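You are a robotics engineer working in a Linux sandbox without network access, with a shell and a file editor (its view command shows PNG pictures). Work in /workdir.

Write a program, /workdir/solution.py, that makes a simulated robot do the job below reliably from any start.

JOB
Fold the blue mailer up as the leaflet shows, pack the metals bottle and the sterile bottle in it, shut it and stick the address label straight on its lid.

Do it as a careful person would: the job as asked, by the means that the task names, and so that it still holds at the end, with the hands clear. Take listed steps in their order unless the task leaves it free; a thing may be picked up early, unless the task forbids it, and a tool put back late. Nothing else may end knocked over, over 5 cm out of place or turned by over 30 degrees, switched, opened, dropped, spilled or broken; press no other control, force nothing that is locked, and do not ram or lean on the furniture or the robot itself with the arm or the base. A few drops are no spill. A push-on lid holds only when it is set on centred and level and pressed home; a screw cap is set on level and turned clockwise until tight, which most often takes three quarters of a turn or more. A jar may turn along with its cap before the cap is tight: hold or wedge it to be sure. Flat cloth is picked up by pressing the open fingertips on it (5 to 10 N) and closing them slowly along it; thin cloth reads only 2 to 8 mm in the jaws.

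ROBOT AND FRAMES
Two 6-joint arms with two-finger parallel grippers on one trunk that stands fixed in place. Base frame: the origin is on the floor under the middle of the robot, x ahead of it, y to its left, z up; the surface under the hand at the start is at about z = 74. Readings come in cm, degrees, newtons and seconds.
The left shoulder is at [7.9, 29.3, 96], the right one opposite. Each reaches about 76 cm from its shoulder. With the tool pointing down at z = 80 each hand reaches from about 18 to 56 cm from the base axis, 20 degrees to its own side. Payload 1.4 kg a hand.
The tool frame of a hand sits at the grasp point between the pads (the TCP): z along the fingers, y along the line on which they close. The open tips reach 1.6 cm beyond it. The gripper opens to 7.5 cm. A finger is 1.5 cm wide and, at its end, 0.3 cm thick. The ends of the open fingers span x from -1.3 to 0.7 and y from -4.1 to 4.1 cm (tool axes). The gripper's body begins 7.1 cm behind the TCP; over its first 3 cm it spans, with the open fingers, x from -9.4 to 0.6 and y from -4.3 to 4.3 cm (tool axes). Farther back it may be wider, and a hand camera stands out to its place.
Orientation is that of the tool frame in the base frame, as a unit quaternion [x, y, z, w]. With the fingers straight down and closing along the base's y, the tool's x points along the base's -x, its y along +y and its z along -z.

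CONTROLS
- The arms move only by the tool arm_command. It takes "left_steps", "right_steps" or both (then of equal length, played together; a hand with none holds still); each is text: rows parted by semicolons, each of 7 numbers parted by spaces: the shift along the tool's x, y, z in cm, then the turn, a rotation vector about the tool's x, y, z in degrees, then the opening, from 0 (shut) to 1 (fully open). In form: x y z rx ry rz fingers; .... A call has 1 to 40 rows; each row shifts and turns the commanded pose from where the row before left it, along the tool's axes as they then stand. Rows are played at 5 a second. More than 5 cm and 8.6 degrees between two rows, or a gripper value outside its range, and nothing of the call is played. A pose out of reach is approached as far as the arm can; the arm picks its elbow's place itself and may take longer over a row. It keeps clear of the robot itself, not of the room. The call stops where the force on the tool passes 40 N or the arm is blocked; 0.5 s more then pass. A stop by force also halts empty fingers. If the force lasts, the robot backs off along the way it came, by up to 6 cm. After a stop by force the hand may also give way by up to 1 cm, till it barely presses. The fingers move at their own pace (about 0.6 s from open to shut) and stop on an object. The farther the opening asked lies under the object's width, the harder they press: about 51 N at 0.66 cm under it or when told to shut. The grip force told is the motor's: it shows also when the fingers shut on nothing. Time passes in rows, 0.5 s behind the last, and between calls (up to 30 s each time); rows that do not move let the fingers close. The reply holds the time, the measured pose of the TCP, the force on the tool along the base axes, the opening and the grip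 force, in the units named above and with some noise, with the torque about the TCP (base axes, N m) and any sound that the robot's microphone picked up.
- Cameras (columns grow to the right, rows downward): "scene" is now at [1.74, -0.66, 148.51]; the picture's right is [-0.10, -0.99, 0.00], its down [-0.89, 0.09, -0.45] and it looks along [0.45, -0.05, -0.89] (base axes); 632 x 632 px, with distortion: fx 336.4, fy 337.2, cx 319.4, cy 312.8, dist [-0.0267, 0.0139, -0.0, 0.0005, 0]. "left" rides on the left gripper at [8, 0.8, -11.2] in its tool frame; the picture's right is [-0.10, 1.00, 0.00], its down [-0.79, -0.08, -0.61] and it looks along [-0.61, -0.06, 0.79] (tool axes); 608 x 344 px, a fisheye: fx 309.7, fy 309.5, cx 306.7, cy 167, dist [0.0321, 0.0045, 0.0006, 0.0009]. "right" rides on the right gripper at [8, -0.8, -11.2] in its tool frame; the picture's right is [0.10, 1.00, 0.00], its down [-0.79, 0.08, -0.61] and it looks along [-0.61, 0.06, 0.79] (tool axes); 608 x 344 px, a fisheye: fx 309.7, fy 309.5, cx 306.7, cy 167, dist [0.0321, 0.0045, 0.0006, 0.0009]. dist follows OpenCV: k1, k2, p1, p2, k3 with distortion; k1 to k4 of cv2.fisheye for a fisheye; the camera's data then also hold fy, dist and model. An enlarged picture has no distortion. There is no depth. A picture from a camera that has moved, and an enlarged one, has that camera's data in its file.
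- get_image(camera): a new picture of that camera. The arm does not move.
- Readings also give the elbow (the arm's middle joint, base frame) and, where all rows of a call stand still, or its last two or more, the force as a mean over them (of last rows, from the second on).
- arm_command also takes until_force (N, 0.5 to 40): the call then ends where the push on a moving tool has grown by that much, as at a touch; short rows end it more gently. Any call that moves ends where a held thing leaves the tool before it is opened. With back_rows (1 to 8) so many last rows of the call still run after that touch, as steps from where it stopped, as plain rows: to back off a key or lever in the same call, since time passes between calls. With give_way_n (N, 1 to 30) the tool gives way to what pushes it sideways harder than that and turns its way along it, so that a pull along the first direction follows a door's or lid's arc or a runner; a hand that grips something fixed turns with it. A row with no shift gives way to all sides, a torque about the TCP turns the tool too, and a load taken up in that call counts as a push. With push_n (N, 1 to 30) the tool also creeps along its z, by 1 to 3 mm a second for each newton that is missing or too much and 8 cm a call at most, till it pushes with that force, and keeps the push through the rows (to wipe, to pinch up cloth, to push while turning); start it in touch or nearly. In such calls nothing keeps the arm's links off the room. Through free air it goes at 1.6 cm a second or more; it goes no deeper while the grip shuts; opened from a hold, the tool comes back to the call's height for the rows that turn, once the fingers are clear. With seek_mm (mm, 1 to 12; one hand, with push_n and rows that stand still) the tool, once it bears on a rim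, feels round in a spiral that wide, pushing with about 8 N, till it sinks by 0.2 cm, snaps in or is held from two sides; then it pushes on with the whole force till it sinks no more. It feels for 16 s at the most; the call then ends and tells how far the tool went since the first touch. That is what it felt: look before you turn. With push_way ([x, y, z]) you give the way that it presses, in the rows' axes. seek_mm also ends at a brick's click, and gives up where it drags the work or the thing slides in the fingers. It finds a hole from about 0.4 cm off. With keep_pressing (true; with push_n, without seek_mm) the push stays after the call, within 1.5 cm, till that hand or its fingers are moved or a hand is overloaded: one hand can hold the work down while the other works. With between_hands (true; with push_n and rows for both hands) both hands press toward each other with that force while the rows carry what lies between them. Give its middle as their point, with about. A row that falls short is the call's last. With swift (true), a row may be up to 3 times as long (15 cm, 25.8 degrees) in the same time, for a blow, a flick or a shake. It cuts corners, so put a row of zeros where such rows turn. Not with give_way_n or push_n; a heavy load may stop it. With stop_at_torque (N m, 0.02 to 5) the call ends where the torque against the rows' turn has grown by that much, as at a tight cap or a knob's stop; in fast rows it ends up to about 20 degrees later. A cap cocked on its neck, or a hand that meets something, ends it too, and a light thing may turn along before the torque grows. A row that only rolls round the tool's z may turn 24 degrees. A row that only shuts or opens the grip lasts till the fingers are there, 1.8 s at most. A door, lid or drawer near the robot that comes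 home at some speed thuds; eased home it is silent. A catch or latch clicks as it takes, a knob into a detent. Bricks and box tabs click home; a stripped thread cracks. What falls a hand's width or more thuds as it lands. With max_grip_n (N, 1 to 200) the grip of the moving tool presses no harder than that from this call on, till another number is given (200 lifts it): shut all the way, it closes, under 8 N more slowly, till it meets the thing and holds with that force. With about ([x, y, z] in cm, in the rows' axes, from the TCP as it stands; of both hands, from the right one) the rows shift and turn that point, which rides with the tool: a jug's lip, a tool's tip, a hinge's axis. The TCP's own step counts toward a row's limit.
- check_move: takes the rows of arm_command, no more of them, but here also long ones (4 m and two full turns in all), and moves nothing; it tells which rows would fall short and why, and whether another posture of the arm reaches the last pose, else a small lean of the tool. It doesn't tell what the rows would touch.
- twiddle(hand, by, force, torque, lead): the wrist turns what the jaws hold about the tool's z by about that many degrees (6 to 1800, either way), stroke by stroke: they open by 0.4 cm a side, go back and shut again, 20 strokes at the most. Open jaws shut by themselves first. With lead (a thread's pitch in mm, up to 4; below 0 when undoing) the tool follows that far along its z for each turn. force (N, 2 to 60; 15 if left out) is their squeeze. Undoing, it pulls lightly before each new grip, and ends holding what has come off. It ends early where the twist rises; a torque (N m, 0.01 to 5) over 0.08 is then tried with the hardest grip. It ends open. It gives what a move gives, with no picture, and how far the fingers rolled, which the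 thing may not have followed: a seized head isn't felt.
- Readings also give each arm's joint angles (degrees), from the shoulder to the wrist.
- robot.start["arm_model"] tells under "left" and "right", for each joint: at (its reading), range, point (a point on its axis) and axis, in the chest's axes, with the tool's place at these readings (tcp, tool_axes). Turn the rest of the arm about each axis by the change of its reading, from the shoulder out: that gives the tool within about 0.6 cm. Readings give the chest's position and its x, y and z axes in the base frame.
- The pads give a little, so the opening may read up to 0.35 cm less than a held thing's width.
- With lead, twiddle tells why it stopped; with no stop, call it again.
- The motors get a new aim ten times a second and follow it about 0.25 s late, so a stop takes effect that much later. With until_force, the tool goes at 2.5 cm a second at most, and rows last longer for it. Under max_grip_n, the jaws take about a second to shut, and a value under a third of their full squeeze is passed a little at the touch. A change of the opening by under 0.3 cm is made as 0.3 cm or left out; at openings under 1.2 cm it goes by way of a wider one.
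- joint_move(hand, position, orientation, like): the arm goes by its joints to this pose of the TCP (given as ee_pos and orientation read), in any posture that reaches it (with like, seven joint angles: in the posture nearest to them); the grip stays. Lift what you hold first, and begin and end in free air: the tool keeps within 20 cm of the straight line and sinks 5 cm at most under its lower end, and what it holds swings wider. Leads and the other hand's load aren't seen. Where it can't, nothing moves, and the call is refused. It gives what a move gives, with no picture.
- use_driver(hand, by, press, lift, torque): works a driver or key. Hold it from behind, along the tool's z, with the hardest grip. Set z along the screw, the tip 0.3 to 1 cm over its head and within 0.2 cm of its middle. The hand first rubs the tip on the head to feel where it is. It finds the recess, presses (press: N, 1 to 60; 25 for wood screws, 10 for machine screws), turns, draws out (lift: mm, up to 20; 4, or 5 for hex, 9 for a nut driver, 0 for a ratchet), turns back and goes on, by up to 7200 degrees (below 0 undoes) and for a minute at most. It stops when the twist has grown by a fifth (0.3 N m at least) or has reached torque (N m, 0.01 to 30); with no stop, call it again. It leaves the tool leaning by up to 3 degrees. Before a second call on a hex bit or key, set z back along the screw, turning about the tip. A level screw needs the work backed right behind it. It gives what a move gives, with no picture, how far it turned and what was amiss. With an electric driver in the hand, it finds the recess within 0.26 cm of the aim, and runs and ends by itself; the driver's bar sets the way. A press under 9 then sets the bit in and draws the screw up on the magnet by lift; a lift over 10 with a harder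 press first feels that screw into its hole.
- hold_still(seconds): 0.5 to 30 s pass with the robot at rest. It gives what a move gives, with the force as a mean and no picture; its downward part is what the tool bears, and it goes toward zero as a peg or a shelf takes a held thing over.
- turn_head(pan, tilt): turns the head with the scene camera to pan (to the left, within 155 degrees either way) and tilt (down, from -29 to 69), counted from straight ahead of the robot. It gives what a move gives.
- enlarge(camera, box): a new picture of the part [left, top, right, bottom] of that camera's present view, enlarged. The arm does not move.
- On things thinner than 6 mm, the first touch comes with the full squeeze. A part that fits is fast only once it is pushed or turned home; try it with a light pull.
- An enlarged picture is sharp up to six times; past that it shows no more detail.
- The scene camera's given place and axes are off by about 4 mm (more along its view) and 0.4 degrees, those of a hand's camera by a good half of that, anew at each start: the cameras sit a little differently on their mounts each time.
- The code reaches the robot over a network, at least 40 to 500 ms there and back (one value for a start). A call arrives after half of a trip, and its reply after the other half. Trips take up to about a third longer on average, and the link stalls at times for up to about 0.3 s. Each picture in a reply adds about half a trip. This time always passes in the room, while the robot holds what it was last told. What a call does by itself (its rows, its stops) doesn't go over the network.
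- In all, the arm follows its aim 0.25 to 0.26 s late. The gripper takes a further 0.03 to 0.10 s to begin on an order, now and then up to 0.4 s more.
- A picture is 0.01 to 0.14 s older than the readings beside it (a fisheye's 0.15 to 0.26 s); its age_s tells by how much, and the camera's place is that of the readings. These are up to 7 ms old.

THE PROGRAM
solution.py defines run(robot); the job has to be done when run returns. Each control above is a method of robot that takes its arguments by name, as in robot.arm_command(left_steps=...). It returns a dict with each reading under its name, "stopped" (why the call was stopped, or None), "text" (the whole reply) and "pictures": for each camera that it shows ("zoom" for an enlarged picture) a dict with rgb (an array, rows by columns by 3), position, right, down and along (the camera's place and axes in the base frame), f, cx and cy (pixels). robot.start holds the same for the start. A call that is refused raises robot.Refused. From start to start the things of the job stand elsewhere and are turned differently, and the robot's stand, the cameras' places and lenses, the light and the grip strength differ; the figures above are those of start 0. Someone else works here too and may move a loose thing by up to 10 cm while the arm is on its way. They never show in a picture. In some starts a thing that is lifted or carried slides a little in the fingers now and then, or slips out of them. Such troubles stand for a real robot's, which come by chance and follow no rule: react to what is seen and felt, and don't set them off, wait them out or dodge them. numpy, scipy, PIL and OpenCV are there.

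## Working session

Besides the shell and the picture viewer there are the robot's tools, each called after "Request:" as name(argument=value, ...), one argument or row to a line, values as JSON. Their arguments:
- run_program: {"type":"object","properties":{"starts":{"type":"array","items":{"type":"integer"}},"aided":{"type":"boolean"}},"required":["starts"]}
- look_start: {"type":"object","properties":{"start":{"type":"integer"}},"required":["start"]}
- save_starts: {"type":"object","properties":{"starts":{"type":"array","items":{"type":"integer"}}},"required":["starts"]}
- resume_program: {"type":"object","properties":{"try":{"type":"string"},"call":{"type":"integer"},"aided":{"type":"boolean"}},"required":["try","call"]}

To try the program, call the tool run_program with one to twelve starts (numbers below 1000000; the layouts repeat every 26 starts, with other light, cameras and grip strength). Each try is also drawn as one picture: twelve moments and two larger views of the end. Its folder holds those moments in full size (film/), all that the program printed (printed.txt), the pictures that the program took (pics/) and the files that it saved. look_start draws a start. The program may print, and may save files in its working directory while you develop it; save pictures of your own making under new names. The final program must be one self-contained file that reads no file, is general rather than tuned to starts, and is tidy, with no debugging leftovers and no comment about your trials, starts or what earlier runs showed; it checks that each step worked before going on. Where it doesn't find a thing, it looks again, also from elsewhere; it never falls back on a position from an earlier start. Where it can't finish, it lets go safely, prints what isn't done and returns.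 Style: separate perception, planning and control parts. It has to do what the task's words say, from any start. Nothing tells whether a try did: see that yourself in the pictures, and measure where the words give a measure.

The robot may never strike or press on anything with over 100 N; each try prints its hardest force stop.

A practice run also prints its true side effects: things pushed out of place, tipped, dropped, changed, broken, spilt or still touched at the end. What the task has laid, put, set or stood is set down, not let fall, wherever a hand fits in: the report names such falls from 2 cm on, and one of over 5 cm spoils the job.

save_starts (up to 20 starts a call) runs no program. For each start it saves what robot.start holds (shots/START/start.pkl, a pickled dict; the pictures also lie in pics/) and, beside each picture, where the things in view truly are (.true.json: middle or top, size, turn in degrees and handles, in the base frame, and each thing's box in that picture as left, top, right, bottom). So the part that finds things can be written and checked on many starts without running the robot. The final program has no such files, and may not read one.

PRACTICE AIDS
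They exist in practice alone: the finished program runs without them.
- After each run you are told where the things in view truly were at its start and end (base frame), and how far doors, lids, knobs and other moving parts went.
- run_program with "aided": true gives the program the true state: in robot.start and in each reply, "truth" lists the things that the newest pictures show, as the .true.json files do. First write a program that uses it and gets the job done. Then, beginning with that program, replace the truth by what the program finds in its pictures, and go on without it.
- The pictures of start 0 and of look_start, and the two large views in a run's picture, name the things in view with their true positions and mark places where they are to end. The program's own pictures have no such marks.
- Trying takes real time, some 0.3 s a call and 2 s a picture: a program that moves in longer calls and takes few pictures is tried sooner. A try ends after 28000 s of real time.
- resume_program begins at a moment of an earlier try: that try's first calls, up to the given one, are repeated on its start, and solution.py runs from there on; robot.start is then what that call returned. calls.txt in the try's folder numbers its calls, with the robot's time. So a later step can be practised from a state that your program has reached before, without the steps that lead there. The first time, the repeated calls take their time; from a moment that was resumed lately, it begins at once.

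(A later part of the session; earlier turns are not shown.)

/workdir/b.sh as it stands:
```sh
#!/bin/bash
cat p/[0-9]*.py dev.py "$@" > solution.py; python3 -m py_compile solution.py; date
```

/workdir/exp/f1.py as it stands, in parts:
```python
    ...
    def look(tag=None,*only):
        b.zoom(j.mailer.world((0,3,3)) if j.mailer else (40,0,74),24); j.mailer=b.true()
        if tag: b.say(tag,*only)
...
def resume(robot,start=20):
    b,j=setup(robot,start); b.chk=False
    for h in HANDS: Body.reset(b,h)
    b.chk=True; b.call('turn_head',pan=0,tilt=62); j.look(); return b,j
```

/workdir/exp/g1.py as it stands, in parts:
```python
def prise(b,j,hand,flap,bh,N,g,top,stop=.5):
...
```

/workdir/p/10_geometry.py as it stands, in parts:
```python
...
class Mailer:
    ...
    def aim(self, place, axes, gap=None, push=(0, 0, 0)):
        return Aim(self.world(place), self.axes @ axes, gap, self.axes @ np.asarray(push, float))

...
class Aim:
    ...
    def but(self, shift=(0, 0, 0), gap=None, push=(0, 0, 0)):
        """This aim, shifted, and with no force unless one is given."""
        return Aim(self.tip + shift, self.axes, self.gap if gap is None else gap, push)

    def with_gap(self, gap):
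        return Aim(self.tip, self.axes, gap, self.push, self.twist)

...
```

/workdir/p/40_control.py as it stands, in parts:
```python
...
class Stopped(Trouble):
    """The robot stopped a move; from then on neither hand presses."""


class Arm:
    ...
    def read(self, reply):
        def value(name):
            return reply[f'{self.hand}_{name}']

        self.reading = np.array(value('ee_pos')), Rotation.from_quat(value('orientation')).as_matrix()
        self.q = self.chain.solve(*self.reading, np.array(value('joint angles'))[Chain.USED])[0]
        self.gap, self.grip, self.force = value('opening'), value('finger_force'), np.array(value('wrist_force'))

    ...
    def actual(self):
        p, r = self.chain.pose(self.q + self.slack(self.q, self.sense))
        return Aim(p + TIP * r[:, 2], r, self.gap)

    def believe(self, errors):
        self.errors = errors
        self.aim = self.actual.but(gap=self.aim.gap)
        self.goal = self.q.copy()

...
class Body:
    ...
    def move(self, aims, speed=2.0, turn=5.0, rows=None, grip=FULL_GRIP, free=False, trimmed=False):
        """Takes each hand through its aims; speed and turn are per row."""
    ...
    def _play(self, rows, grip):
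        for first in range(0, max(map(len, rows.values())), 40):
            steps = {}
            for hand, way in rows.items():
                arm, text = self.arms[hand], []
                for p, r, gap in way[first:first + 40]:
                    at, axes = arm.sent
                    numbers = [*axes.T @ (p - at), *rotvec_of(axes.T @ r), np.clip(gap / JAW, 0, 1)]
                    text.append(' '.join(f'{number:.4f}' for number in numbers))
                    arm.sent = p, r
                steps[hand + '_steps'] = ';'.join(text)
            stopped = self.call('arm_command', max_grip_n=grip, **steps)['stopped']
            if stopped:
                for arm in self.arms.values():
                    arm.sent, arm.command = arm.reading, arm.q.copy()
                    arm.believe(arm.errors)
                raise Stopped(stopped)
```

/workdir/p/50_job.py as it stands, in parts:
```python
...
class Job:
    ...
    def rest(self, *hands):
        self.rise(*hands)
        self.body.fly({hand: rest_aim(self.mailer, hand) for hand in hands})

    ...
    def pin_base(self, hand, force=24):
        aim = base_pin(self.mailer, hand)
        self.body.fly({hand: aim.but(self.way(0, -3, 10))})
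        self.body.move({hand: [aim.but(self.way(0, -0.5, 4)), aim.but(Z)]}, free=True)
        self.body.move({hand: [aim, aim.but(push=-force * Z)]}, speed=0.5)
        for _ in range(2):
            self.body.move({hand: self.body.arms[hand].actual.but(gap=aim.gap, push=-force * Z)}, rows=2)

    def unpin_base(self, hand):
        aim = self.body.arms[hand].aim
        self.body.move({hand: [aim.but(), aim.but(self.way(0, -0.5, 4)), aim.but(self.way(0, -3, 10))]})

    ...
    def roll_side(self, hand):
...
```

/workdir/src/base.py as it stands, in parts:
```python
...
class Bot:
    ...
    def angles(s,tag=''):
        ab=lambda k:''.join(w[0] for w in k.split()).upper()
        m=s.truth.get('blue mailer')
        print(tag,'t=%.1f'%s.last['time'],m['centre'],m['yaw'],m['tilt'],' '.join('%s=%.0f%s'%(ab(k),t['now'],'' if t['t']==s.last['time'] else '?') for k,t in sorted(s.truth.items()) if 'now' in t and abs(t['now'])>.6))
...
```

```bash
cd /workdir; cat p/50_job.py dev.py exp/f1.py exp/g0.py exp/i1.py
```

```text
# ======================================================================================================
# The job
# ======================================================================================================

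class Job:
    def __init__(self, body):
        self.body = body
        self.mailer = None

    def rise(self, *hands, height=14.0):
        aims = {}
        for hand in hands:
            aim = self.body.arms[hand].aim
            aims[hand] = aim.but(Z * max(0.0, TABLE + height - aim.tip[2]))
        self.body.move(aims, speed=3)

    def rest(self, *hands):
        self.rise(*hands)
        self.body.fly({hand: rest_aim(self.mailer, hand) for hand in hands})

    def pin(self, hand, u, v, gap, lean, heading=0, force=18):
        aim = pin_aim(self.mailer, hand, u, v, gap, lean, heading)
        self.body.fly({hand: aim.but(12 * Z)})
        self.body.move({hand: aim.but(Z)}, free=True)
        self.body.move({hand: [aim, aim.but(push=-force * Z)]}, speed=0.5)
        for _ in range(2):
            arm = self.body.arms[hand]
            self.body.move({hand: arm.actual.but(gap=gap, push=-force * Z)}, rows=2)

    def unpin(self, hand):
        aim = self.body.arms[hand].aim
        self.body.move({hand: [aim.but(), aim.but(12 * Z)]})

    def slide(self, path, edge):
        body = self.body
        hand, aims = sliding_stroke({hand: arm.chain for hand, arm in body.arms.items()}, path, edge)
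        body.fly({hand: aims[0].but(10 * Z)})
        body.move({hand: aims[0].but(Z)}, free=True)
        body.move({hand: [aims[0], aims[0].but(push=-9 * Z)]}, speed=0.4)
        body.move({hand: dragging(aims, 9)}, speed=1, turn=4)
        body.move({hand: [aims[-1], aims[-1].but(10 * Z)]})
        return hand

    def way(self, *direction):
        """A direction on the mailer, in the base frame."""
        return self.mailer.axes @ np.array(direction, float)

    def pin_base(self, hand, force=24):
        aim = base_pin(self.mailer, hand)
        self.body.fly({hand: aim.but(self.way(0, -3, 10))})
        self.body.move({hand: [aim.but(self.way(0, -0.5, 4)), aim.but(Z)]}, free=True)
        self.body.move({hand: [aim, aim.but(push=-force * Z)]}, speed=0.5)
        for _ in range(2):
            self.body.move({hand: self.body.arms[hand].actual.but(gap=aim.gap, push=-force * Z)}, rows=2)

    def unpin_base(self, hand):
        aim = self.body.arms[hand].aim
        self.body.move({hand: [aim.but(), aim.but(self.way(0, -0.5, 4)), aim.but(self.way(0, -3, 10))]})

    def recentre(self, hand, goal):
        self.pin_base(hand, 12)
        aims = [base_pin(pose, hand) for pose in straight_path(self.mailer, goal, wrap(goal.yaw - self.mailer.yaw))]
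        self.body.move({hand: dragging(aims, 12)}, speed=0.8, turn=3)
        self.mailer = self.mailer.moved(*goal.origin[:2], goal.yaw)

    def touch_off(self, hand, aim):
        """How much higher the fingertips are read than they are, felt on the table under an aim."""
        low = aim.but(Z * (TABLE + standoff(aim.axes, Z) - aim.tip[2]))
        self.body.move({hand: [low, low.but(-0.4 * Z, push=-3 * Z)]}, speed=0.4)
        excess = self.body.arms[hand].actual.tip[2] - low.tip[2]
        self.body.move({hand: [aim.but((excess + 0.6) * Z), aim.but(excess * Z)]}, speed=0.4)
        return excess

    def fold_ear(self, hand, ear):
        body, side, name = self.body, SIDE[hand], f'{hand} {ear}'
        keys = keys_in_reach(body.arms[hand].chain, self.mailer, hand, name, EAR_KEYS[ear])
        forth, back = sweep(self.mailer, hand, name, keys)
        outside = forth[0].but(self.way(side * 4, 0, 2))
        body.fly({hand: outside.but(self.way(side * 3, 0, 8))})
        body.move({hand: outside}, free=True)
        body.follow(hand, forth, lead=3, speed=1.2)
        body.move({hand: back}, speed=1.5)
        body.move({hand: [back[-1].but(self.way(side * 3, 0, 2)), back[-1].but(self.way(side * 8, 0, 9))]})

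    def prise(self, hand, flap, behind, press, grip, top, stop=0.5):
        body, plan = self.body, Prising(self.mailer, hand, flap, behind)
        arm, width, snug = body.arms[hand], plan.width - stop, plan.span - 0.9
        body.fly({hand: plan.aim(-1, 0.6, 8)})
        body.move({hand: plan.aim(-1, 0.6, 1)}, free=True)
        body.move({hand: [plan.aim(-1, 0.6), plan.aim(-1, 0.6, 0, 8, None, 0.4)]}, speed=0.3)
        body.move({hand: [plan.aim(-1, 0, 0, 8, snug, 0.4)] * 3
                   + [plan.aim(-1, 0, 0, force, snug, 3 / force) for force in np.linspace(8, press, 4)]}, rows=1, grip=grip)
        body.move({hand: [plan.aim(-1, -0.3, 0, press, width, 3 / press)] * 2
                   + [plan.aim(tilt, -0.3, 0, press, width, max(0, 0.1 - tilt / 20)) for tilt in range(1, top + 1, 3)]},
                  rows=1, grip=grip)
        rest = 0.45 * top
        body.move({hand: [plan.aim(tilt, -0.3, 0, press, width, 0) for tilt in np.arange(top - 2, rest, -3)]
                   + [plan.aim(rest, -0.3, 0, press / 2, width, 0)]}, rows=1, grip=grip)
        width = min(JAW, arm.gap + 1.4)
        body.move({hand: plan.aim(rest, -0.3, 0, 0, width)}, rows=4)
        body.move({hand: [plan.aim(rest, -0.3, 2, 0, width), plan.aim(10, 0, 8, 0, width)]})

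    def roll_side(self, hand):
        body, other, wall = self.body, OTHER[hand], SideWall(self.mailer, hand)
        curl = wall.curl()
        outside = curl[0].but(self.way(SIDE[hand] * 2, 0, 0))
        body.fly({hand: outside.but(8 * Z)})
        body.move({hand: outside.but(Z)}, free=True)
        excess = self.touch_off(hand, outside)
        body.follow(hand, [aim.but(excess * Z, push=aim.push) for aim in curl], lead=4, speed=1.2)
        body.move({hand: wall.stand_up()}, speed=0.6)
        self.note('held')
        self.unpin_base(other)
        pinch = wall.pinch()
        body.move({other: pinch[0].but(self.way(0, -1, 2))}, free=True)
        body.move({other: pinch[:4]}, speed=0.7)
        self.note('led')
        body.move({hand: wall.hold(0, 5.6, 2.5)}, rows=3)
        body.move({other: pinch[4:]}, speed=0.5, grip=7)
        body.move({other: pinch[-1].with_gap(0)}, rows=4, grip=7)
        self.note('home')
        clicks = 0
        for force in (12, 20, 26, 31):
            body.move({hand: wall.hold(0.1, 5.1, 1, force)}, rows=4)
            clicks += body.heard('click')
            self.note(f'pressed {force}')
            if clicks >= 2:
                break
        body.move({hand: wall.hold(0.1, 5.1, 0, 6), other: pinch[-1].with_gap(3.6)}, rows=5)
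        body.move({other: body.arms[other].aim.but(-9 * pinch[-1].axes[:, 2])})
        body.move({hand: [wall.hold(0.1, 5.2), wall.hold(1, 6.5), wall.hold(7, 10)]})


# ---- dev harness ----
np.set_printoptions(precision=2, suppress=True, linewidth=170)
CAL={(20, 'right'): [0.7, -1.081, 1.955, -2.375, 1.231, 2.226, 0.0, 0.127, 0.2, 0.108, 1.006, 0.0, -0.139, -0.089, -0.018, -0.041, -0.043, -0.078, 0.395, 0.255, -0.036, -0.141, -0.395, -0.039], (20, 'left'): [-1.34, 2.161, -3.076, 5.369, 0.67, 0.356, 0.0, 0.028, 0.197, 1.329, 0.135, 0.0, -0.25, -0.09, 0.077, -0.058, -0.02, -0.104, -0.147, 0.101, 0.224, 0.086, 0.113, -0.041], (13, 'right'): [-0.758, -0.785, 3.053, -3.35, -2.158, 3.609, 0.0, 0.182, 0.209, 0.021, 1.085, 0.0, -0.125, -0.079, -0.038, -0.041, 0.024, -0.093, 0.177, -0.024, -0.495, -0.041, -0.03, 0.027], (13, 'left'): [-0.314, 0.304, 0.361, -0.013, 1.187, 2.34, -0.0, 0.128, 0.202, 0.641, 0.751, 0.0, -0.158, -0.095, -0.017, -0.046, -0.023, -0.08, -0.147, -0.014, 0.26, -0.057, -0.451, -0.016]}
NAMES={'front wall':'front','back wall':'back','lid':'lid','tuck flap':'tuck'}
for _h in HANDS: NAMES|={_h+' front ear':_h+' front ear',_h+' back ear':_h+' back ear',_h+' outer wall':_h+' outer',_h+' wall top':_h+' top',_h+' inner wall':_h+' inner',_h+' lid wing':_h+' wing'}
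import re
class DevBody(Body):
    chk=True
    def __init__(s,robot):
        Body.__init__(s,robot); s.truth={}; s.n=0; s.note(robot.start); s.scene=None
    def note(s,r):
        for t in r.get('truth',[]): t['n']=s.n; s.truth[t['name'].replace('blue mailer ','')]=t
    def call(s,c,**a):
        if c=='arm_command' and s.chk:
            t=s.robot.check_move(**{k:v for k,v in a.items() if k.endswith('steps')})['text']; s.n+=1
            if 'fall short' in t: print('SHORT',s.n,re.sub(r'row [\d, ]+ \(','(',t)[:150])
        r=Body.call(s,c,**a); s.n+=1; s.note(r)
        if r.get('stopped'): print('STOP',s.n,r['stopped'][:150])
        if 'click' in r.get('text','') or 'thud' in r.get('text',''): print('SOUND',s.n,[l for l in r['text'].split('\n') if 'click' in l or 'thud' in l][0][:100])
        return r
    def reset(s,h):
        a=s.arms[h]; print('RESET',s.n,h,(a.command-a.q-a.band).round(1)); Body.reset(s,h)
    def true(s):
        m=s.truth['blue mailer']
        return Mailer(*m['centre'][:2],m['yaw'],{NAMES[k]:t['now'] for k,t in s.truth.items() if k in NAMES})
    def say(s,tag,*only):
        m=s.truth['blue mailer']; ab=lambda k:''.join(w[0] for w in k.split()).upper() if ' ' in k else k
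        print(tag,'#%d'%s.n,m['centre'],m['yaw'],m['tilt'],' '.join('%s=%.0f%s'%(ab(NAMES[k]),t['now'],'' if t['n']==s.n else '?') for k,t in sorted(s.truth.items()) if k in NAMES and abs(t['now'])>1.5 and (not only or any(o in NAMES[k] for o in only))))
    def zoom(s,p,half=20.):
        if s.scene is None: s.scene=s.call('get_image',camera='scene')['pictures']['scene']
        c=s.scene; d=np.asarray(p,float)-c['position']; z=d@c['along']
        u=c['cx']+c['f']*(d@c['right'])/z; v=c['cy']+c['f']*(d@c['down'])/z; w=half*c['f']/z
        return s.call('enlarge',camera='scene',box=[int(u-w),int(v-w),int(u-w)+int(2*w),int(v-w)+int(2*w)])['pictures']['zoom']

    only=(); every=1; wn=0; ref=None
    def watch(s,hand,aimed,reached):
        s.wn+=1
        if s.wn%s.every: return
        a=s.arms[hand]; m=s.true(); o=s.arms[OTHER[hand]]
        t='%d/%d e%s F%s'%(reached,aimed,((a.actual.tip-a.aim.tip)@m.axes).round(1),a.force.round(0))
        if s.ref is not None: t+=' pin%s%.0f'%((o.actual.tip-s.ref.tip)[:2].round(1),rotvec_of(o.actual.axes@s.ref.axes.T)[2])
        s.say(t,*s.only)
def setup(robot,start=20):
    b=DevBody(robot); j=Job(b)
    for h in HANDS: b.arms[h].believe(Errors(CAL[start,h]))
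    def look(tag=None,*only):
        b.zoom(j.mailer.world((0,3,3)) if j.mailer else (40,0,74),24); j.mailer=b.true()
        if tag: b.say(tag,*only)
    j.look=look; j.on=()
    def note(t):
        m=j.mailer; b.say(t+''.join(' %s%s%.1f F%s'%(h[0].upper(),m.local(a.actual.tip).round(1),a.gap,(a.force@m.axes).round(0)) for h,a in b.arms.items()),*j.on)
    j.note=note
    return b,j
def check(b,**ways):
    args={}
    for h,way in ways.items():
        p,R=b.arms[h].sent; rows=[]
        for aim in way:
            rows.append(' '.join('%.3f'%x for x in [*(R.T@(aim.tcp-p)),*rotvec_of(R.T@aim.axes),(aim.gap or 0)/7.5])); p,R=aim.tcp,aim.axes
        args[h+'_steps']=';'.join(rows)
    return b.robot.check_move(**args)
def to_middle(j,T=Mailer(40,-1,-90)):
    j.body.call('turn_head',pan=0,tilt=62); j.look(); j.rest('left','right')
    for k in range(3):
        j.rest(j.slide(straight_path(j.mailer,T,wrap(-90-j.mailer.yaw)),25)); j.look()
        if np.linalg.norm(j.mailer.origin-T.origin)<1.5: break
    j.look('slid')
def resume(robot,start=20):
    b,j=setup(robot,start); b.chk=False
    for h in HANDS: Body.reset(b,h)
    b.chk=True; b.call('turn_head',pan=0,tilt=62); j.look(); return b,j
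def play(b,j,hand,aims,*only,every=1,lead=2,**k):
    b.only=only; b.every=every; b.ref=b.arms[OTHER[hand]].actual
    r=b.follow(hand,aims,lead,**k); b.every=1; b.watch(hand,len(aims)-1,r)
def touch(b,hand,aim):
    a=b.arms[hand]; low=aim.but(Z*(TABLE+standoff(aim.axes,Z)-aim.tip[2]))
    b.move({hand:[low,low.but(-.4*Z,push=-3*Z)]},speed=.4); dz=a.actual.tip[2]-low.tip[2]; print('touch',round(dz,2),a.force.round(0))
    b.move({hand:[aim.but((dz+.6)*Z),aim.but(dz*Z)]},speed=.4); print(' up',(a.actual.tip-a.aim.tip).round(2))
    return dz

def L(m,*d): return m.axes@np.array(d,float)
def run(robot):
    b,j=resume(robot); b.chk=False; b.every=99
    j.recentre('right',Mailer(39,0,-90)); 
    for _ in 'ab': b.move({'right':b.arms['right'].actual.but(gap=7.5,push=-24*Z)},rows=3)
    j.look('centred'); j.mailer.angles|={'front':88,'back':88}
    for e in EAR_KEYS: j.fold_ear('left',e); j.look(e,'left','front','back'); j.mailer.angles|={'front':88,'back':88}
    j.prise('left','inner',1.2,26,16,34,.9); j.rest('left'); j.look('prised','left')
    j.on=('left in','left out','left top'); j.roll_side('left'); j.rest('left','right'); j.look('end')
```

```bash
cd /workdir; python3 - <<'E'
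import re
s=open('p/40_control.py').read()
s=s.replace("""            if stopped:
                for arm in self.arms.values():
                    arm.sent, arm.command = arm.reading, arm.q.copy()
                    arm.believe(arm.errors)
                raise Stopped(stopped)""","""            if stopped:
                pushes = {hand: arm.aim.push for hand, arm in self.arms.items() if hand not in rows}
                for arm in self.arms.values():
                    arm.sent, arm.command = arm.reading, arm.q.copy()
                    arm.believe(arm.errors)
                for hand, push in pushes.items():
                    if push.any():
                        self.move({hand: self.arms[hand].aim.but(push=push)})
                raise Stopped(stopped)""")
s=s.replace('"""The robot stopped a move; from then on neither hand presses."""','"""The robot stopped a move; the hands that moved no longer press."""')
open('p/40_control.py','w').write(s)
E
cat > exp/i2.py <<'E'
def run(robot):
    b,j=resume(robot); b.chk=False; b.every=99
    for _ in 'abc': b.move({'right':b.arms['right'].actual.but(gap=7.5,push=-24*Z)},rows=3)
    j.mailer.angles|={'front':88,'back':88}
    for k in range(3):
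        try: j.prise('left','inner',1.2,26,16,34,.9)
        except Stopped:
            b.move({'left':b.arms['left'].aim.with_gap(7.5)},rows=3)
        j.rest('left'); j.look('prised','left')
        if j.mailer.angles['left inner']+j.mailer.angles['left top']>10: break
    j.on=('left in','left out','left top'); j.roll_side('left'); j.rest('left','right'); j.look('end')
E
./b.sh exp/f1.py exp/g0.py exp/i2.py; cat exp/g1.py | head -30; ls runs | tail -3
```

```text
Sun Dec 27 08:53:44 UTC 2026
def prise(b,j,hand,flap,bh,N,g,top,stop=.5):
    P=Prising(j.mailer,hand,flap,bh); a=b.arms[hand]; names={'inner':[hand+' inner',hand+' top'],'wing':[hand+' wing','back'],'back ear':[hand+' back ear','back']}.get(flap,[flap,hand+' back ear'])
    w=P.width-stop; m0=j.mailer
    def A():
        m=b.true(); t=a.actual; o=t.axes[:,1]*np.sign(t.axes[:,1]@m.axes@P.outward); f=m.local(t.tip-o*a.gap/2)-P.foot; e=m.local(t.tip+o*a.gap/2)
        return ' | %.0f+%.0f %.2f g%.0f F%.0f ft%+.1f'%(*[m.angles[n] for n in names],a.gap,a.grip,a.force[2],f@P.outward)
    b.fly({hand:P.aim(-1,.6,8)}); b.move({hand:P.aim(-1,.6,1)},free=True)
    b.move({hand:[P.aim(-1,.6,0),P.aim(-1,.6,0,8,None,.4)]},speed=.3); s='%s %s b%.1f N%d g%d\n'%(hand[0],flap,bh,N,g)
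    a.aim=a.aim.with_gap(P.span-.9)
    b.move({hand:[P.aim(-1,0,0,8,P.span-.9,.4)]*3+[P.aim(-1,0,0,n,P.span-.9,3/n) for n in np.linspace(8,N,4)]},rows=1,grip=g); s+=A()
    a.aim=a.aim.with_gap(w)
    b.move({hand:[P.aim(-1,-.3,0,N,w,3/N)]*2+[P.aim(t,-.3,0,N,w,max(0,.1-t/20)) for t in np.arange(1,top+1,3)]},rows=1,grip=g); s+=A()
    e=top*.45
    b.move({hand:[P.aim(t,-.3,0,N,w,0) for t in np.arange(top-2,e,-3)]+[P.aim(e,-.3,0,N/2,w,0)]},rows=1,grip=g); s+=A()
    w=min(7.5,a.gap+1.4)
    b.move({hand:[P.aim(e,-.3,0,0,w)]},rows=4); b.move({hand:[P.aim(e,-.3,2,0,w),P.aim(10,0,8,0,w)]})
    j.rest(hand); j.look(); s+=A()[:9]; print(s,(j.mailer.origin-m0.origin)[:2].round(1),j.mailer.yaw-m0.yaw)
def run(robot):
    b,j=resume(robot); b.chk=False
    prise(b,j,'right','front',1.4,26,16,25)
    prise(b,j,'right','front',1.4,26,16,37)
    prise(b,j,'left','wing',1.4,24,14,25)
    prise(b,j,'right','back ear',1.2,20,12,34,.7)
    prise(b,j,'right','back',1.4,24,14,49)
    prise(b,j,'right','inner',1.2,26,16,34,.9)
    j.look('end')
060_start20
061_start20
062_start20
```

Request:
resume_program(
  try="062_start20",
  call=383,
  aided=true,
)

```text
start 20: the program crashed; ended at 832 s after 44 calls; force stops 3, the hardest at 40 N; side effects: kit mailer is still touched; kit mailer front is still touched; kit mailer right inner is still touched; kit mailer left inner is still touched; picture: runs/063_start20/film.png
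truly, at the start (base frame, cm): blue mailer middle [37.1, 5.7, 74.1], turned -92.0 degrees; metals bottle middle [34.9, 36.2, 75.7], turned 122.0 degrees; blue mailer inside top [37.5, 5.6, 74.2], turned -92.0 degrees; sterile bottle middle [55.1, 32.0, 75.7], turned -4.0 degrees; address label middle [40.3, -43.4, 81.5], turned -75.0 degrees; blue mailer left inner wall middle [37.8, 23.2, 74.1], turned to 0.0 degrees (shut 90.0, open 0.0); blue mailer left wall top middle [37.7, 20.5, 74.1], turned to 0.0 degrees (shut 90.0, open 0.0); blue mailer right front ear middle [29.1, -5.7, 74.1], turned to -0.0 degrees (shut 90.0, open 0.0); blue mailer left front ear middle [29.9, 17.6, 74.1], turned to -0.0 degrees (shut 90.0, open 0.0); blue mailer left outer wall middle [37.6, 17.8, 74.1], turned to 0.0 degrees (shut 90.0, open 0.0); blue mailer right outer wall middle [36.7, -6.4, 74.1], turned to 0.0 degrees (shut 90.0, open 0.0); blue mailer right wall top middle [36.6, -9.2, 74.1], turned to 0.0 degrees (shut 90.0, open 0.0); blue mailer right inner wall middle [36.5, -11.8, 74.1], turned to 0.0 degrees (shut 90.0, open 0.0); blue mailer left back ear middle [45.2, 17.0, 74.1], turned to 0.0 degrees (shut 90.0, open 0.0); blue mailer front wall middle [29.4, 5.9, 74.1], turned to 0.0 degrees (shut 90.0, open 0.0); blue mailer right back ear middle [44.3, -6.2, 74.1], turned to 0.0 degrees (shut 90.0, open 0.0)
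truly, at the end (base frame, cm): blue mailer middle [39.7, 0.5, 74.1], turned -95.0 degrees; metals bottle middle [34.9, 36.2, 75.7], turned 122.0 degrees; blue mailer inside top [40.1, 0.4, 74.2], turned -95.0 degrees; sterile bottle middle [55.1, 32.0, 75.7], turned -4.0 degrees; address label middle [40.3, -43.4, 81.5], turned -75.0 degrees; blue mailer left inner wall middle [41.1, 17.8, 75.1], turned to 11.0 degrees (shut 90.0, open 0.0); blue mailer front wall middle [34.3, 0.9, 76.6], turned to 86.8 degrees (shut 90.0, open 0.0); blue mailer left wall top middle [40.9, 15.2, 74.4], turned to 2.5 degrees (shut 90.0, open 0.0); blue mailer right front ear middle [35.8, -8.6, 76.6], turned to 89.4 degrees (shut 90.0, open 0.0); blue mailer right inner wall middle [39.0, -8.6, 76.6], turned to 83.4 degrees (shut 90.0, open 0.0); blue mailer right outer wall middle [38.9, -9.1, 76.6], turned to 89.5 degrees (shut 90.0, open 0.0); blue mailer right wall top middle [38.9, -8.9, 79.1], turned to 95.8 degrees (shut 90.0, open 0.0); blue mailer left outer wall middle [40.7, 12.5, 74.2], turned to 3.2 degrees (shut 90.0, open 0.0); blue mailer back wall middle [45.1, 0.0, 76.6], turned to 86.7 degrees (shut 90.0, open 0.0); blue mailer left back ear middle [43.7, 9.8, 76.6], turned to 82.1 degrees (shut 90.0, open 0.0); blue mailer left front ear middle [37.3, 10.3, 76.6], turned to 83.7 degrees (shut 90.0, open 0.0)
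truly, parts that move: blue mailer left inner wall turns from 90 (shut) to 0 (open) degrees: 0 at the start, -0.2 to 14.2 on the way, 11 at the end; blue mailer left wall top turns from 90 (shut) to 0 (open) degrees: 0 at the start, -3.3 to 5 on the way, 2.5 at the end; blue mailer right front ear turns from 90 (shut) to 0 (open) degrees: -0 at the start, -0 to 89.4 on the way, 89.4 at the end; blue mailer left front ear turns from 90 (shut) to 0 (open) degrees: -0 at the start, -32.1 to 160 on the way, 83.7 at the end; blue mailer left outer wall turns from 90 (shut) to 0 (open) degrees: 0 at the start, -0.2 to 5.2 on the way, 3.2 at the end; blue mailer right outer wall turns from 90 (shut) to 0 (open) degrees: 0 at the start, 0 to 89.5 on the way, 89.5 at the end; blue mailer right wall top turns from 90 (shut) to 0 (open) degrees: 0 at the start, 0 to 96.5 on the way, 95.8 at the end; blue mailer right inner wall turns from 90 (shut) to 0 (open) degrees: 0 at the start, 0 to 83.4 on the way, 83.4 at the end
STOP 13 stopped in row 14 (left hand): the held thing left the tool; the commanded pose is now the measured one
prised #18 [39.7, 0.6, 74.1] -95.0 0 LBE=82 LFE=84 LI=6? LW=-24? LT=-2?
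STOP 23 stopped in row 14 (right hand): the force on the tool passed its limit at 40 N (the readings are from after the stop) (forearm on the other arm); the 
prised #28 [39.7, 0.5, 74.1] -95.0 0 LBE=82 LFE=84 LI=6? LW=-24?
STOP 33 stopped in row 13 (right hand): the force on the tool passed its limit at 40 N (the readings are from after the stop) (forearm on the other arm); the 
prised #38 [39.7, 0.5, 74.1] -95.0 0 LBE=82 LFE=84 LI=5? LW=-24?
STOP 43 stopped in row 4 (left hand): the force on the tool passed its limit at 40 N (the readings are from after the stop); the commanded pose is now the mea
Traceback (most recent call last):
  File "solution.py", line 993, in run
    j.on=('left in','left out','left top'); j.roll_side('left'); j.rest('left','right'); j.look('end')
                                            ~~~~~~~~~~~^^^^^^^^
  File "solution.py", line 878, in roll_side
    body.follow(hand, [aim.but(excess * Z, push=aim.push) for aim in curl], lead=4, speed=1.2)
    ~~~~~~~~~~~^^^^^^^^^^^^^^^^^^^^^^^^^^^^^^^^^^^^^^^^^^^^^^^^^^^^^^^^^^^^^^^^^^^^^^^^^^^^^^^
  File "solution.py", line 704, in follow
    self.move({hand: aims[min(first, aimed):aimed + 1]}, trimmed=True, **options)
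    ~~~~~~~~~^^^^^^^^^^^^^^^^^^^^^^^^^^^^^^^^^^^^^^^^^^^^^^^^^^^^^^^^^^^^^^^^^^^^
  File "solution.py", line 686, in move
    self._play(self._in_step(poses), grip)
    ~~~~~~~~~~^^^^^^^^^^^^^^^^^^^^^^^^^^^^
  File "solution.py", line 766, in _play
    raise Stopped(stopped)
<run_path>.Stopped: stopped in row 4 (left hand): the force on the tool passed its limit at 40 N (the readings are from after the stop); the commanded pose is now the measured one
```

```bash
cd /workdir; cat > exp/i2.py <<'E'
def run(robot):
    b,j=resume(robot); b.chk=False; b.every=99
    j.unpin_base('right'); j.rest('right')
    for k in range(3):
        try: j.prise('left','inner',1.2,26,16,34,.9)
        except Stopped:
            b.move({'left':b.arms['left'].aim.with_gap(7.5)},rows=3)
        j.rest('left'); j.look('prised','left')
        if j.mailer.angles['left inner']+j.mailer.angles['left top']>10: break
    j.pin_base('right'); j.look('pinned')
    j.on=('left in','left out','left top'); b.only=j.on; b.every=1; j.roll_side('left'); j.rest('left','right'); j.look('end')
E
./b.sh exp/f1.py exp/g0.py exp/i2.py
```

```text
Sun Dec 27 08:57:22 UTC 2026
```

Request:
resume_program(
  try="062_start20",
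  call=383,
  aided=true,
)

```text
start 20: the program crashed; ended at 840 s after 44 calls; force stops 1, the hardest at 40 N; side effects: kit mailer is still touched; kit mailer front is still touched; kit mailer right dust is still touched; picture: runs/064_start20/film.png
truly, at the start (base frame, cm): blue mailer middle [37.1, 5.7, 74.1], turned -92.0 degrees; metals bottle middle [34.9, 36.2, 75.7], turned 122.0 degrees; blue mailer inside top [37.5, 5.6, 74.2], turned -92.0 degrees; sterile bottle middle [55.1, 32.0, 75.7], turned -4.0 degrees; address label middle [40.3, -43.4, 81.5], turned -75.0 degrees; blue mailer left inner wall middle [37.8, 23.2, 74.1], turned to 0.0 degrees (shut 90.0, open 0.0); blue mailer left wall top middle [37.7, 20.5, 74.1], turned to 0.0 degrees (shut 90.0, open 0.0); blue mailer right front ear middle [29.1, -5.7, 74.1], turned to -0.0 degrees (shut 90.0, open 0.0); blue mailer left front ear middle [29.9, 17.6, 74.1], turned to -0.0 degrees (shut 90.0, open 0.0); blue mailer left outer wall middle [37.6, 17.8, 74.1], turned to 0.0 degrees (shut 90.0, open 0.0); blue mailer right outer wall middle [36.7, -6.4, 74.1], turned to 0.0 degrees (shut 90.0, open 0.0); blue mailer right wall top middle [36.6, -9.2, 74.1], turned to 0.0 degrees (shut 90.0, open 0.0); blue mailer right inner wall middle [36.5, -11.8, 74.1], turned to 0.0 degrees (shut 90.0, open 0.0); blue mailer left back ear middle [45.2, 17.0, 74.1], turned to 0.0 degrees (shut 90.0, open 0.0); blue mailer front wall middle [29.4, 5.9, 74.1], turned to 0.0 degrees (shut 90.0, open 0.0); blue mailer right back ear middle [44.3, -6.2, 74.1], turned to 0.0 degrees (shut 90.0, open 0.0)
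truly, at the end (base frame, cm): blue mailer middle [36.2, -0.8, 74.5], turned -143.0 degrees; metals bottle middle [34.9, 36.2, 75.7], turned 122.0 degrees; blue mailer inside top [36.5, -1.1, 74.7], turned -143.0 degrees; sterile bottle middle [55.1, 32.0, 75.7], turned -4.0 degrees; address label middle [40.3, -43.4, 81.5], turned -75.0 degrees; blue mailer right front ear middle [26.7, -3.7, 76.8], turned to 89.4 degrees (shut 90.0, open 0.0); blue mailer right inner wall middle [28.9, -6.1, 77.1], turned to 89.5 degrees (shut 90.0, open 0.0); blue mailer right outer wall middle [28.5, -6.4, 77.0], turned to 89.5 degrees (shut 90.0, open 0.0); blue mailer right wall top middle [28.5, -6.1, 79.5], turned to 89.6 degrees (shut 90.0, open 0.0); blue mailer right back ear middle [30.5, -8.7, 77.1], turned to 89.5 degrees (shut 90.0, open 0.0); blue mailer front wall middle [32.8, 3.8, 76.5], turned to 83.6 degrees (shut 90.0, open 0.0); blue mailer back wall middle [39.3, -4.8, 77.5], turned to 89.4 degrees (shut 90.0, open 0.0); blue mailer right lid wing middle [30.2, -10.3, 85.3], turned to 13.1 degrees (shut 90.0, open 0.0); blue mailer lid middle [38.9, -4.3, 85.1], turned to 2.2 degrees (shut 90.0, open 0.0); blue mailer left front ear middle [41.8, 7.8, 76.8], turned to 83.4 degrees (shut 90.0, open 0.0); blue mailer left back ear middle [45.7, 2.8, 77.1], turned to 81.6 degrees (shut 90.0, open 0.0)
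truly, parts that move: blue mailer left inner wall turns from 90 (shut) to 0 (open) degrees: 0 at the start, -0.9 to 39.2 on the way, 16.5 at the end; blue mailer left wall top turns from 90 (shut) to 0 (open) degrees: 0 at the start, -2 to 5.3 on the way, 0.1 at the end; blue mailer right front ear turns from 90 (shut) to 0 (open) degrees: -0 at the start, -0 to 89.5 on the way, 89.4 at the end; blue mailer left front ear turns from 90 (shut) to 0 (open) degrees: -0 at the start, -0 to 84.5 on the way, 83.4 at the end; blue mailer left outer wall turns from 90 (shut) to 0 (open) degrees: 0 at the start, -0.2 to 0.4 on the way, 0.4 at the end; blue mailer right outer wall turns from 90 (shut) to 0 (open) degrees: 0 at the start, 0 to 89.5 on the way, 89.5 at the end; blue mailer right wall top turns from 90 (shut) to 0 (open) degrees: 0 at the start, 0 to 96 on the way, 89.6 at the end; blue mailer right inner wall turns from 90 (shut) to 0 (open) degrees: 0 at the start, 0 to 89.5 on the way, 89.5 at the end
prised #19 [33.6, 1.4, 74.1] -133.0 0 LBE=82? LFE=83 LW=-13
prised #30 [33.4, -0.4, 74.1] -134.0 0 LBE=82? LFE=84 LI=9 LW=-13
prised #41 [33.2, -2.3, 74.1] -135.0 0 LBE=82? LFE=84 LI=16 LW=-13
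STOP 44 stopped in row 6 (right hand): the force on the tool passed its limit at 40 N (the readings are from after the stop); the commanded pose is now the me
Traceback (most recent call last):
  File "solution.py", line 992, in run
    j.pin_base('right'); j.look('pinned')
    ~~~~~~~~~~^^^^^^^^^
  File "solution.py", line 820, in pin_base
    self.body.move({hand: [aim, aim.but(push=-force * Z)]}, speed=0.5)
    ~~~~~~~~~~~~~~^^^^^^^^^^^^^^^^^^^^^^^^^^^^^^^^^^^^^^^^^^^^^^^^^^^^
  File "solution.py", line 686, in move
    self._play(self._in_step(poses), grip)
    ~~~~~~~~~~^^^^^^^^^^^^^^^^^^^^^^^^^^^^
  File "solution.py", line 766, in _play
    raise Stopped(stopped)
<run_path>.Stopped: stopped in row 6 (right hand): the force on the tool passed its limit at 40 N (the readings are from after the stop); the commanded pose is now the measured one
```

```bash
cd /workdir; cat sheet.py | head -30; tail -48 runs/064_start20/calls.txt | cut -c1-150 | head -24; python3 sheet.py 064_start20 zoom 2 600
```

```text
import sys,glob,cv2,numpy as np
# sheet.py [run|-] pattern cols width [from to]
run=sys.argv[1]
run=sorted(glob.glob('runs/*'))[-1] if run=='-' else sorted(glob.glob(f'runs/{run}*'))[0]
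pat=sys.argv[2]; cols=int(sys.argv[3]); w=int(sys.argv[4])
fs=[f for f in sorted(glob.glob(run+'/pics/*.png')) if any(p in f.split('/')[-1] for p in pat.split(','))] if pat!='film' else sorted(glob.glob(run+'/film/*.png'))
if len(sys.argv)>5: fs=fs[int(sys.argv[5]):(int(sys.argv[6]) if len(sys.argv)>6 else None)]
ims=[]
for f in fs:
    im=cv2.imread(f); im=cv2.resize(im,(w,int(im.shape[0]*w/im.shape[1])),interpolation=cv2.INTER_AREA)
    im=(255*(im/255.)**0.7).astype(np.uint8)
    cv2.putText(im,f.split('/')[-1][:-4],(3,16),0,0.5,(0,255,255),1); ims.append(im)
rows=[]
for i in range(0,len(ims),cols):
    r=ims[i:i+cols]; h=max(x.shape[0] for x in r)
    r=[np.pad(x,((0,h-x.shape[0]),(0,0),(0,0))) for x in r]+[np.zeros((h,w,3),np.uint8)]*(cols-len(r)); rows.append(np.hstack(r))
cv2.imwrite('v/s.png',np.vstack(rows)); print(run,len(fs))
380 731.8 s arm_command
381 735.3 s arm_command
382 738.2 s arm_command
383 738.5 s enlarge
384 739.8 s joint_move
385 740.9 s joint_move
386 742.2 s turn_head
387 742.6 s get_image
388 743.1 s enlarge
389 746.3 s arm_command
390 748.2 s arm_command
391 751.4 s arm_command
392 754.9 s arm_command
393 757.1 s arm_command
394 759.2 s arm_command
395 761.5 s arm_command
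396 765.8 s arm_command
397 768.5 s arm_command
398 770.1 s arm_command
399 772.4 s arm_command
400 774.2 s arm_command
401 777.3 s arm_command
402 777.6 s enlarge
403 780.3 s arm_command
runs/064_start20 5
```

View /workdir/v/s.png

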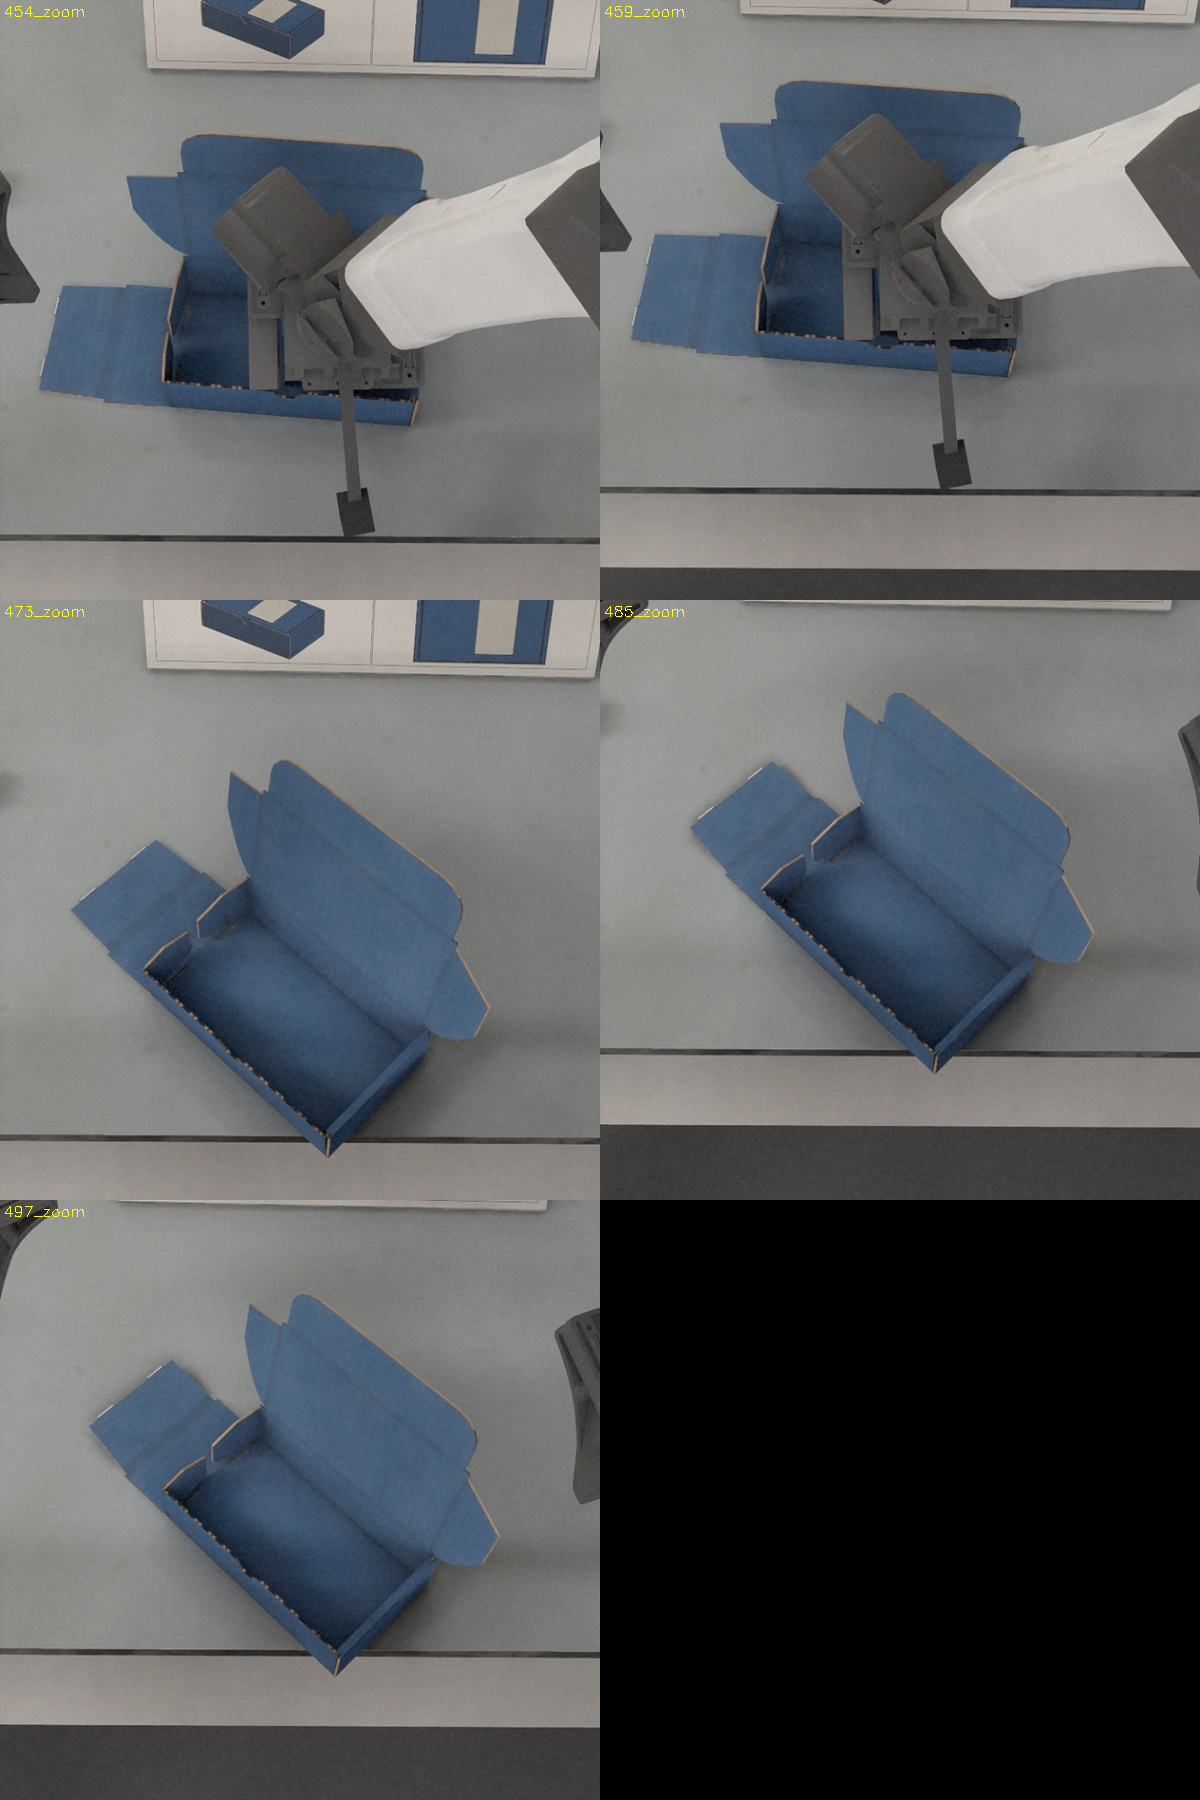

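```bash
cd /workdir; cat chk.py; cat t13.py | head -50
```

```text
exec(open('p/10_geometry.py').read())
import pickle
np.set_printoptions(precision=1,suppress=True,linewidth=170)
ST=pickle.load(open('shots/20/start.pkl','rb')); CH={h:Chain(ST,h) for h in HANDS}
def grid(poly,step=.55):
    p=np.array(poly,'f'); lo,hi=p.min(0),p.max(0); G=[(u,v) for u in np.arange(lo[0]+.2,hi[0],step*1.5) for v in np.arange(lo[1]+.2,hi[1],step*1.5) if cv2.pointPolygonTest(p,(float(u),float(v)),False)>0]
    for a,b in zip(p,np.roll(p,-1,0)):
        k=int(np.linalg.norm(b-a)/.35)+1; G+=[a+(b-a)*i/k for i in range(k)]
    return np.array(G)
GR={k:grid(v[3]) for k,v in PANELS.items()}
POLY={k:np.array(v[3],'f') for k,v in PANELS.items()}
FR={}; AT=(40,0)
def cloud(m):
    P=[];L=[]; FR.update({k:m.frame(k) for k in PANELS})
    for k in PANELS:
        t,s=m.frame(k); P.append(GR[k]@t[:,:2].T+s); L+=[k]*len(GR[k])
    return np.vstack(P),np.array(L)
def seg(P,a,b,r):
    a=np.array(a,float);b=np.array(b,float); t=np.clip((P-a)@(b-a)/((b-a)@(b-a)),0,1); return np.linalg.norm(P-a-t[:,None]*(b-a),axis=1)-r
def sdf(P,tip,R,g,h):
    Q=(P-tip)@R; x,y,d=Q[:,0],np.abs(Q[:,1]),-Q[:,2]; t=np.maximum(.22+.177*d,.75+.387*(d-3))
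    f=np.max([x-.6,(-.6-.93*d-x)*.73,-9.4-x,g/2-y,(y-g/2-t)*.95,-d,d-8.7],0)
    b=np.max([x-.6,-9.4-x,y-4.5,8.7-d,d-12],0)
    s=SIDE[h]; m=Mailer(*AT,-90); Rw=m.axes@R; q=CH[h].closed_form(m.world(tip)-1.6*Rw[:,2],Rw)[0]; _,_,pt,ax=CH[h].links(q)
    w=tip+R@[-4.4,0,-16.6]; a5=ax[4]@m.axes; j4=m.local(pt[3]); el=m.local(pt[2]); a5=a5*np.sign(np.cross(a5,w-j4)@np.cross(Z,(w-m.local(pt[0]))*[1,1,0]))
    arm=np.min([seg(P,w,w+5.5*a5,3.4),seg(P,w,j4,3.6),seg(P,j4,el,4)],0)
    return np.array([f,b,seg(Q,(-4.4,0,-14),(-4.4,0,-19),3.6),np.minimum(np.linalg.norm(Q-[8,-.8*s,-12.8],axis=1)-2.1,seg(Q,(-1,0,-16),(8,-.8*s,-12.8),.8)),arm])
PIECE=['finger','body','motor','cam','arm']
def hpts(g,h):
    P=[(x,s*(g/2+t),-d) for d in (0,1.5,3,5,7,8.7) for x in np.linspace(.6,max(-9.4,-.6-.93*d),2+int(d/2)) for s in(-1,1) for t in (0,max(.22+.177*d,.75+.387*(d-3)))]
    P+=[(x,y,-d) for d in(8.7,12) for x in(-9.4,-6,-3,.6) for y in(-4.5,0,4.5)]
    P+=[(-4.4+3.6*cos(a),3.6*sin(a),-d) for a in range(0,360,45) for d in(14,17,20)]
    P+=[np.array([8,-.8*SIDE[h],-12.8])+2.1*np.array(v) for v in list(np.eye(3))+list(-np.eye(3))+[np.array(v)/3**.5 for v in itertools.product((-1,1),repeat=3)]]
    return np.array(P,float)
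SPOTS=[(37.5,-2),(43,-2),(37.5,8),(43,8)]
def reach(h,tip,R,spots=SPOTS):
    mg=99; pl=99
    for x,y in spots:
        m=Mailer(x,y,-90); Rw=m.axes@R; t=m.world(tip); q,s=CH[h].closed_form(t-1.6*Rw[:,2],Rw); mg=min(mg,s)
        if x<40:
            P=hpts(0,h)@Rw.T+t; pl=min(pl,np.max([P[:,0]-17,np.abs(P[:,2]-88)-2.5],0).min())
    return mg,pl
def clear(h,tip,R,g,P,L,C=None,other=None):
    S=sdf(P,tip,R,g,h); need=1.2 if C is None else np.minimum(1.2,.12*np.linalg.norm(P-C,axis=1)+1e-3)
    sc=S/need
    if C is not None: sc[:,np.linalg.norm(P-C,axis=1)<1.2]=9
    i,j=np.unravel_index(sc.argmin(),sc.shape); res=[(sc[i,j],PIECE[i]+'/'+L[j])]
    H=hpts(g,h); Hw=H@R.T+tip; far=H[:,2]<-1; res.append(((Hw[far,2]/np.minimum(1.5,-.15*H[far,2])).min(),'table'))
    for sg in ((0,) if g==0 else (-1,1)):
        A=tip+R@[0,sg*(g/2+.1),-.05]; B=np.array([[x,sg*(g/2+.1),-8.7] for x in(0,-4,-8.5)])@R.T+tip
        for k,(t,s) in FR.items():
            a=(A-s)@t; b=(B-s)@t
            for e in b[b[:,2]*a[2]<0]:
                x=a+(e-a)*a[2]/(a[2]-e[2]); d=cv2.pointPolygonTest(POLY[k],(float(x[0]),float(x[1])),True)
                if d>0: res.append((-d,'cross/'+k))
    if other: res.append((sdf(Hw,*other).min()/2,'other'))
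    return min(res)
def touch(C,n,R): return C-n*(.6*abs(n@R[:,0])+.22*abs(n@R[:,1])+.08)
def search(h,C,n,m,other=None,top=4,spots=SPOTS,near=None):
    P,L=cloud(m); k=np.linalg.norm(P-C,axis=1)<22; P,L=P[k],L[k]; out=[]
    for i in range(0,81,10):
      for f in range(-50,61,10):
        for r in range(-120,151,15):
            R=attitude(h,i,f,r); tip=touch(C,n,R)
            if CH[h].closed_form(Mailer(43,8*SIDE[h]*(h=='right')-2*(h=='left'),-90).world(tip-1.6*R[:,2]),rot(Z,-90)@R)[1]<4: continue
            c=clear(h,tip,R,0,P,L,C,other)
            if c[0]<-.5: continue
            mg,pl=reach(h,tip,R,spots); out.append((min(c[0],mg/8,pl/1.5,1.3)-(0 if near is None else .004*np.linalg.norm(rotvec_of(R.T@attitude(h,*near)))),(i,f,r),c,mg,pl))
    out.sort(key=lambda o:-o[0]); return out[:top]
def line(h,C,n,m,att,other=None,spots=SPOTS):
    P,L=cloud(m); R=attitude(h,*att); tip=touch(C,n,R); c=clear(h,tip,R,0,P,L,C,other); mg,pl=reach(h,tip,R,spots)
    return '%s %.1f %s j%.0f p%.0f'%(tuple(int(a) for a in att),c[0],c[1],mg,pl)
ATT=[(i,f,r) for i in range(-10,81,10) for f in range(-40,61,10) for r in range(-120,151,15)]
_R={h:np.array([attitude(h,*a) for a in ATT]) for h in HANDS}
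def scores(h,C,n,m,other=None,spots=SPOTS,g=0,tipf=None,skip=()):
    P,L=cloud(m); k=(np.linalg.norm(P-C,axis=1)<22)&~np.isin(L,skip); P,L=P[k],L[k]; S=np.full(len(ATT),-9.)
    for j,R in enumerate(_R[h]):
        tip=touch(C,n,R) if tipf is None else tipf(R)
        if CH[h].closed_form(Mailer(43,8*(h=='right')-2*(h=='left'),-90).world(tip-1.6*R[:,2]),rot(Z,-90)@R)[1]<3: continue
        c=clear(h,tip,R,g,P,L,C,other)
        if c[0]<0: S[j]=c[0]-.1; continue
        mg,pl=reach(h,tip,R,spots); S[j]=min(c[0],mg/8,pl/1.5,1.3)
    return S
def dp(h,states,other=None,spots=SPOTS,w=.012,show=True):
    S=[scores(h,C,n,m,other,spots) for C,n,m in states]; R=_R[h].reshape(-1,9)
    D=np.degrees(np.arccos(np.clip((R@R.T-1)/2,-1,1))).astype('f'); D=w*D+(D/45)**4
    cost=[3*np.maximum(0,1.1-s)**1.5 for s in S]; acc=cost[0]; back=[]
    for c in cost[1:]:
        T=acc[:,None]+D; back.append(T.argmin(0)); acc=T.min(0)+c
    j=acc.argmin(); path=[j]
    for b in back[::-1]: j=b[j]; path.append(j)
    path=path[::-1]
    return [line(h,*st,ATT[j],other,spots) for st,j in zip(states,path)]
exec(open('chk.py').read()); exec(open('p/30_planning.py').read())
m=Mailer(40.9,.4,-101,{'back':88,'front':88}); h='left'
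print(CH[h].limits.T)
K=keys_in_reach(CH[h],m,h,'left back ear',EAR_KEYS['back ear']); print(np.array(K))
W,B=sweep(m,h,'left back ear',K); o=W[0].but(m.axes@[-4,0,2])
for a in [rest_aim(m,h),o.but(m.axes@[-3,0,8]),o]+W[::5]:
    q,s=CH[h].closed_form(a.tcp,a.axes); P=hpts(0,h)@a.axes.T+a.tip; _,_,pt,ax=CH[h].links(q)
    print(a.tip,q,round(s),'low %.1f'%(P[:,2].min()-74),pt[3],pt[4],ax[4].round(1))
```

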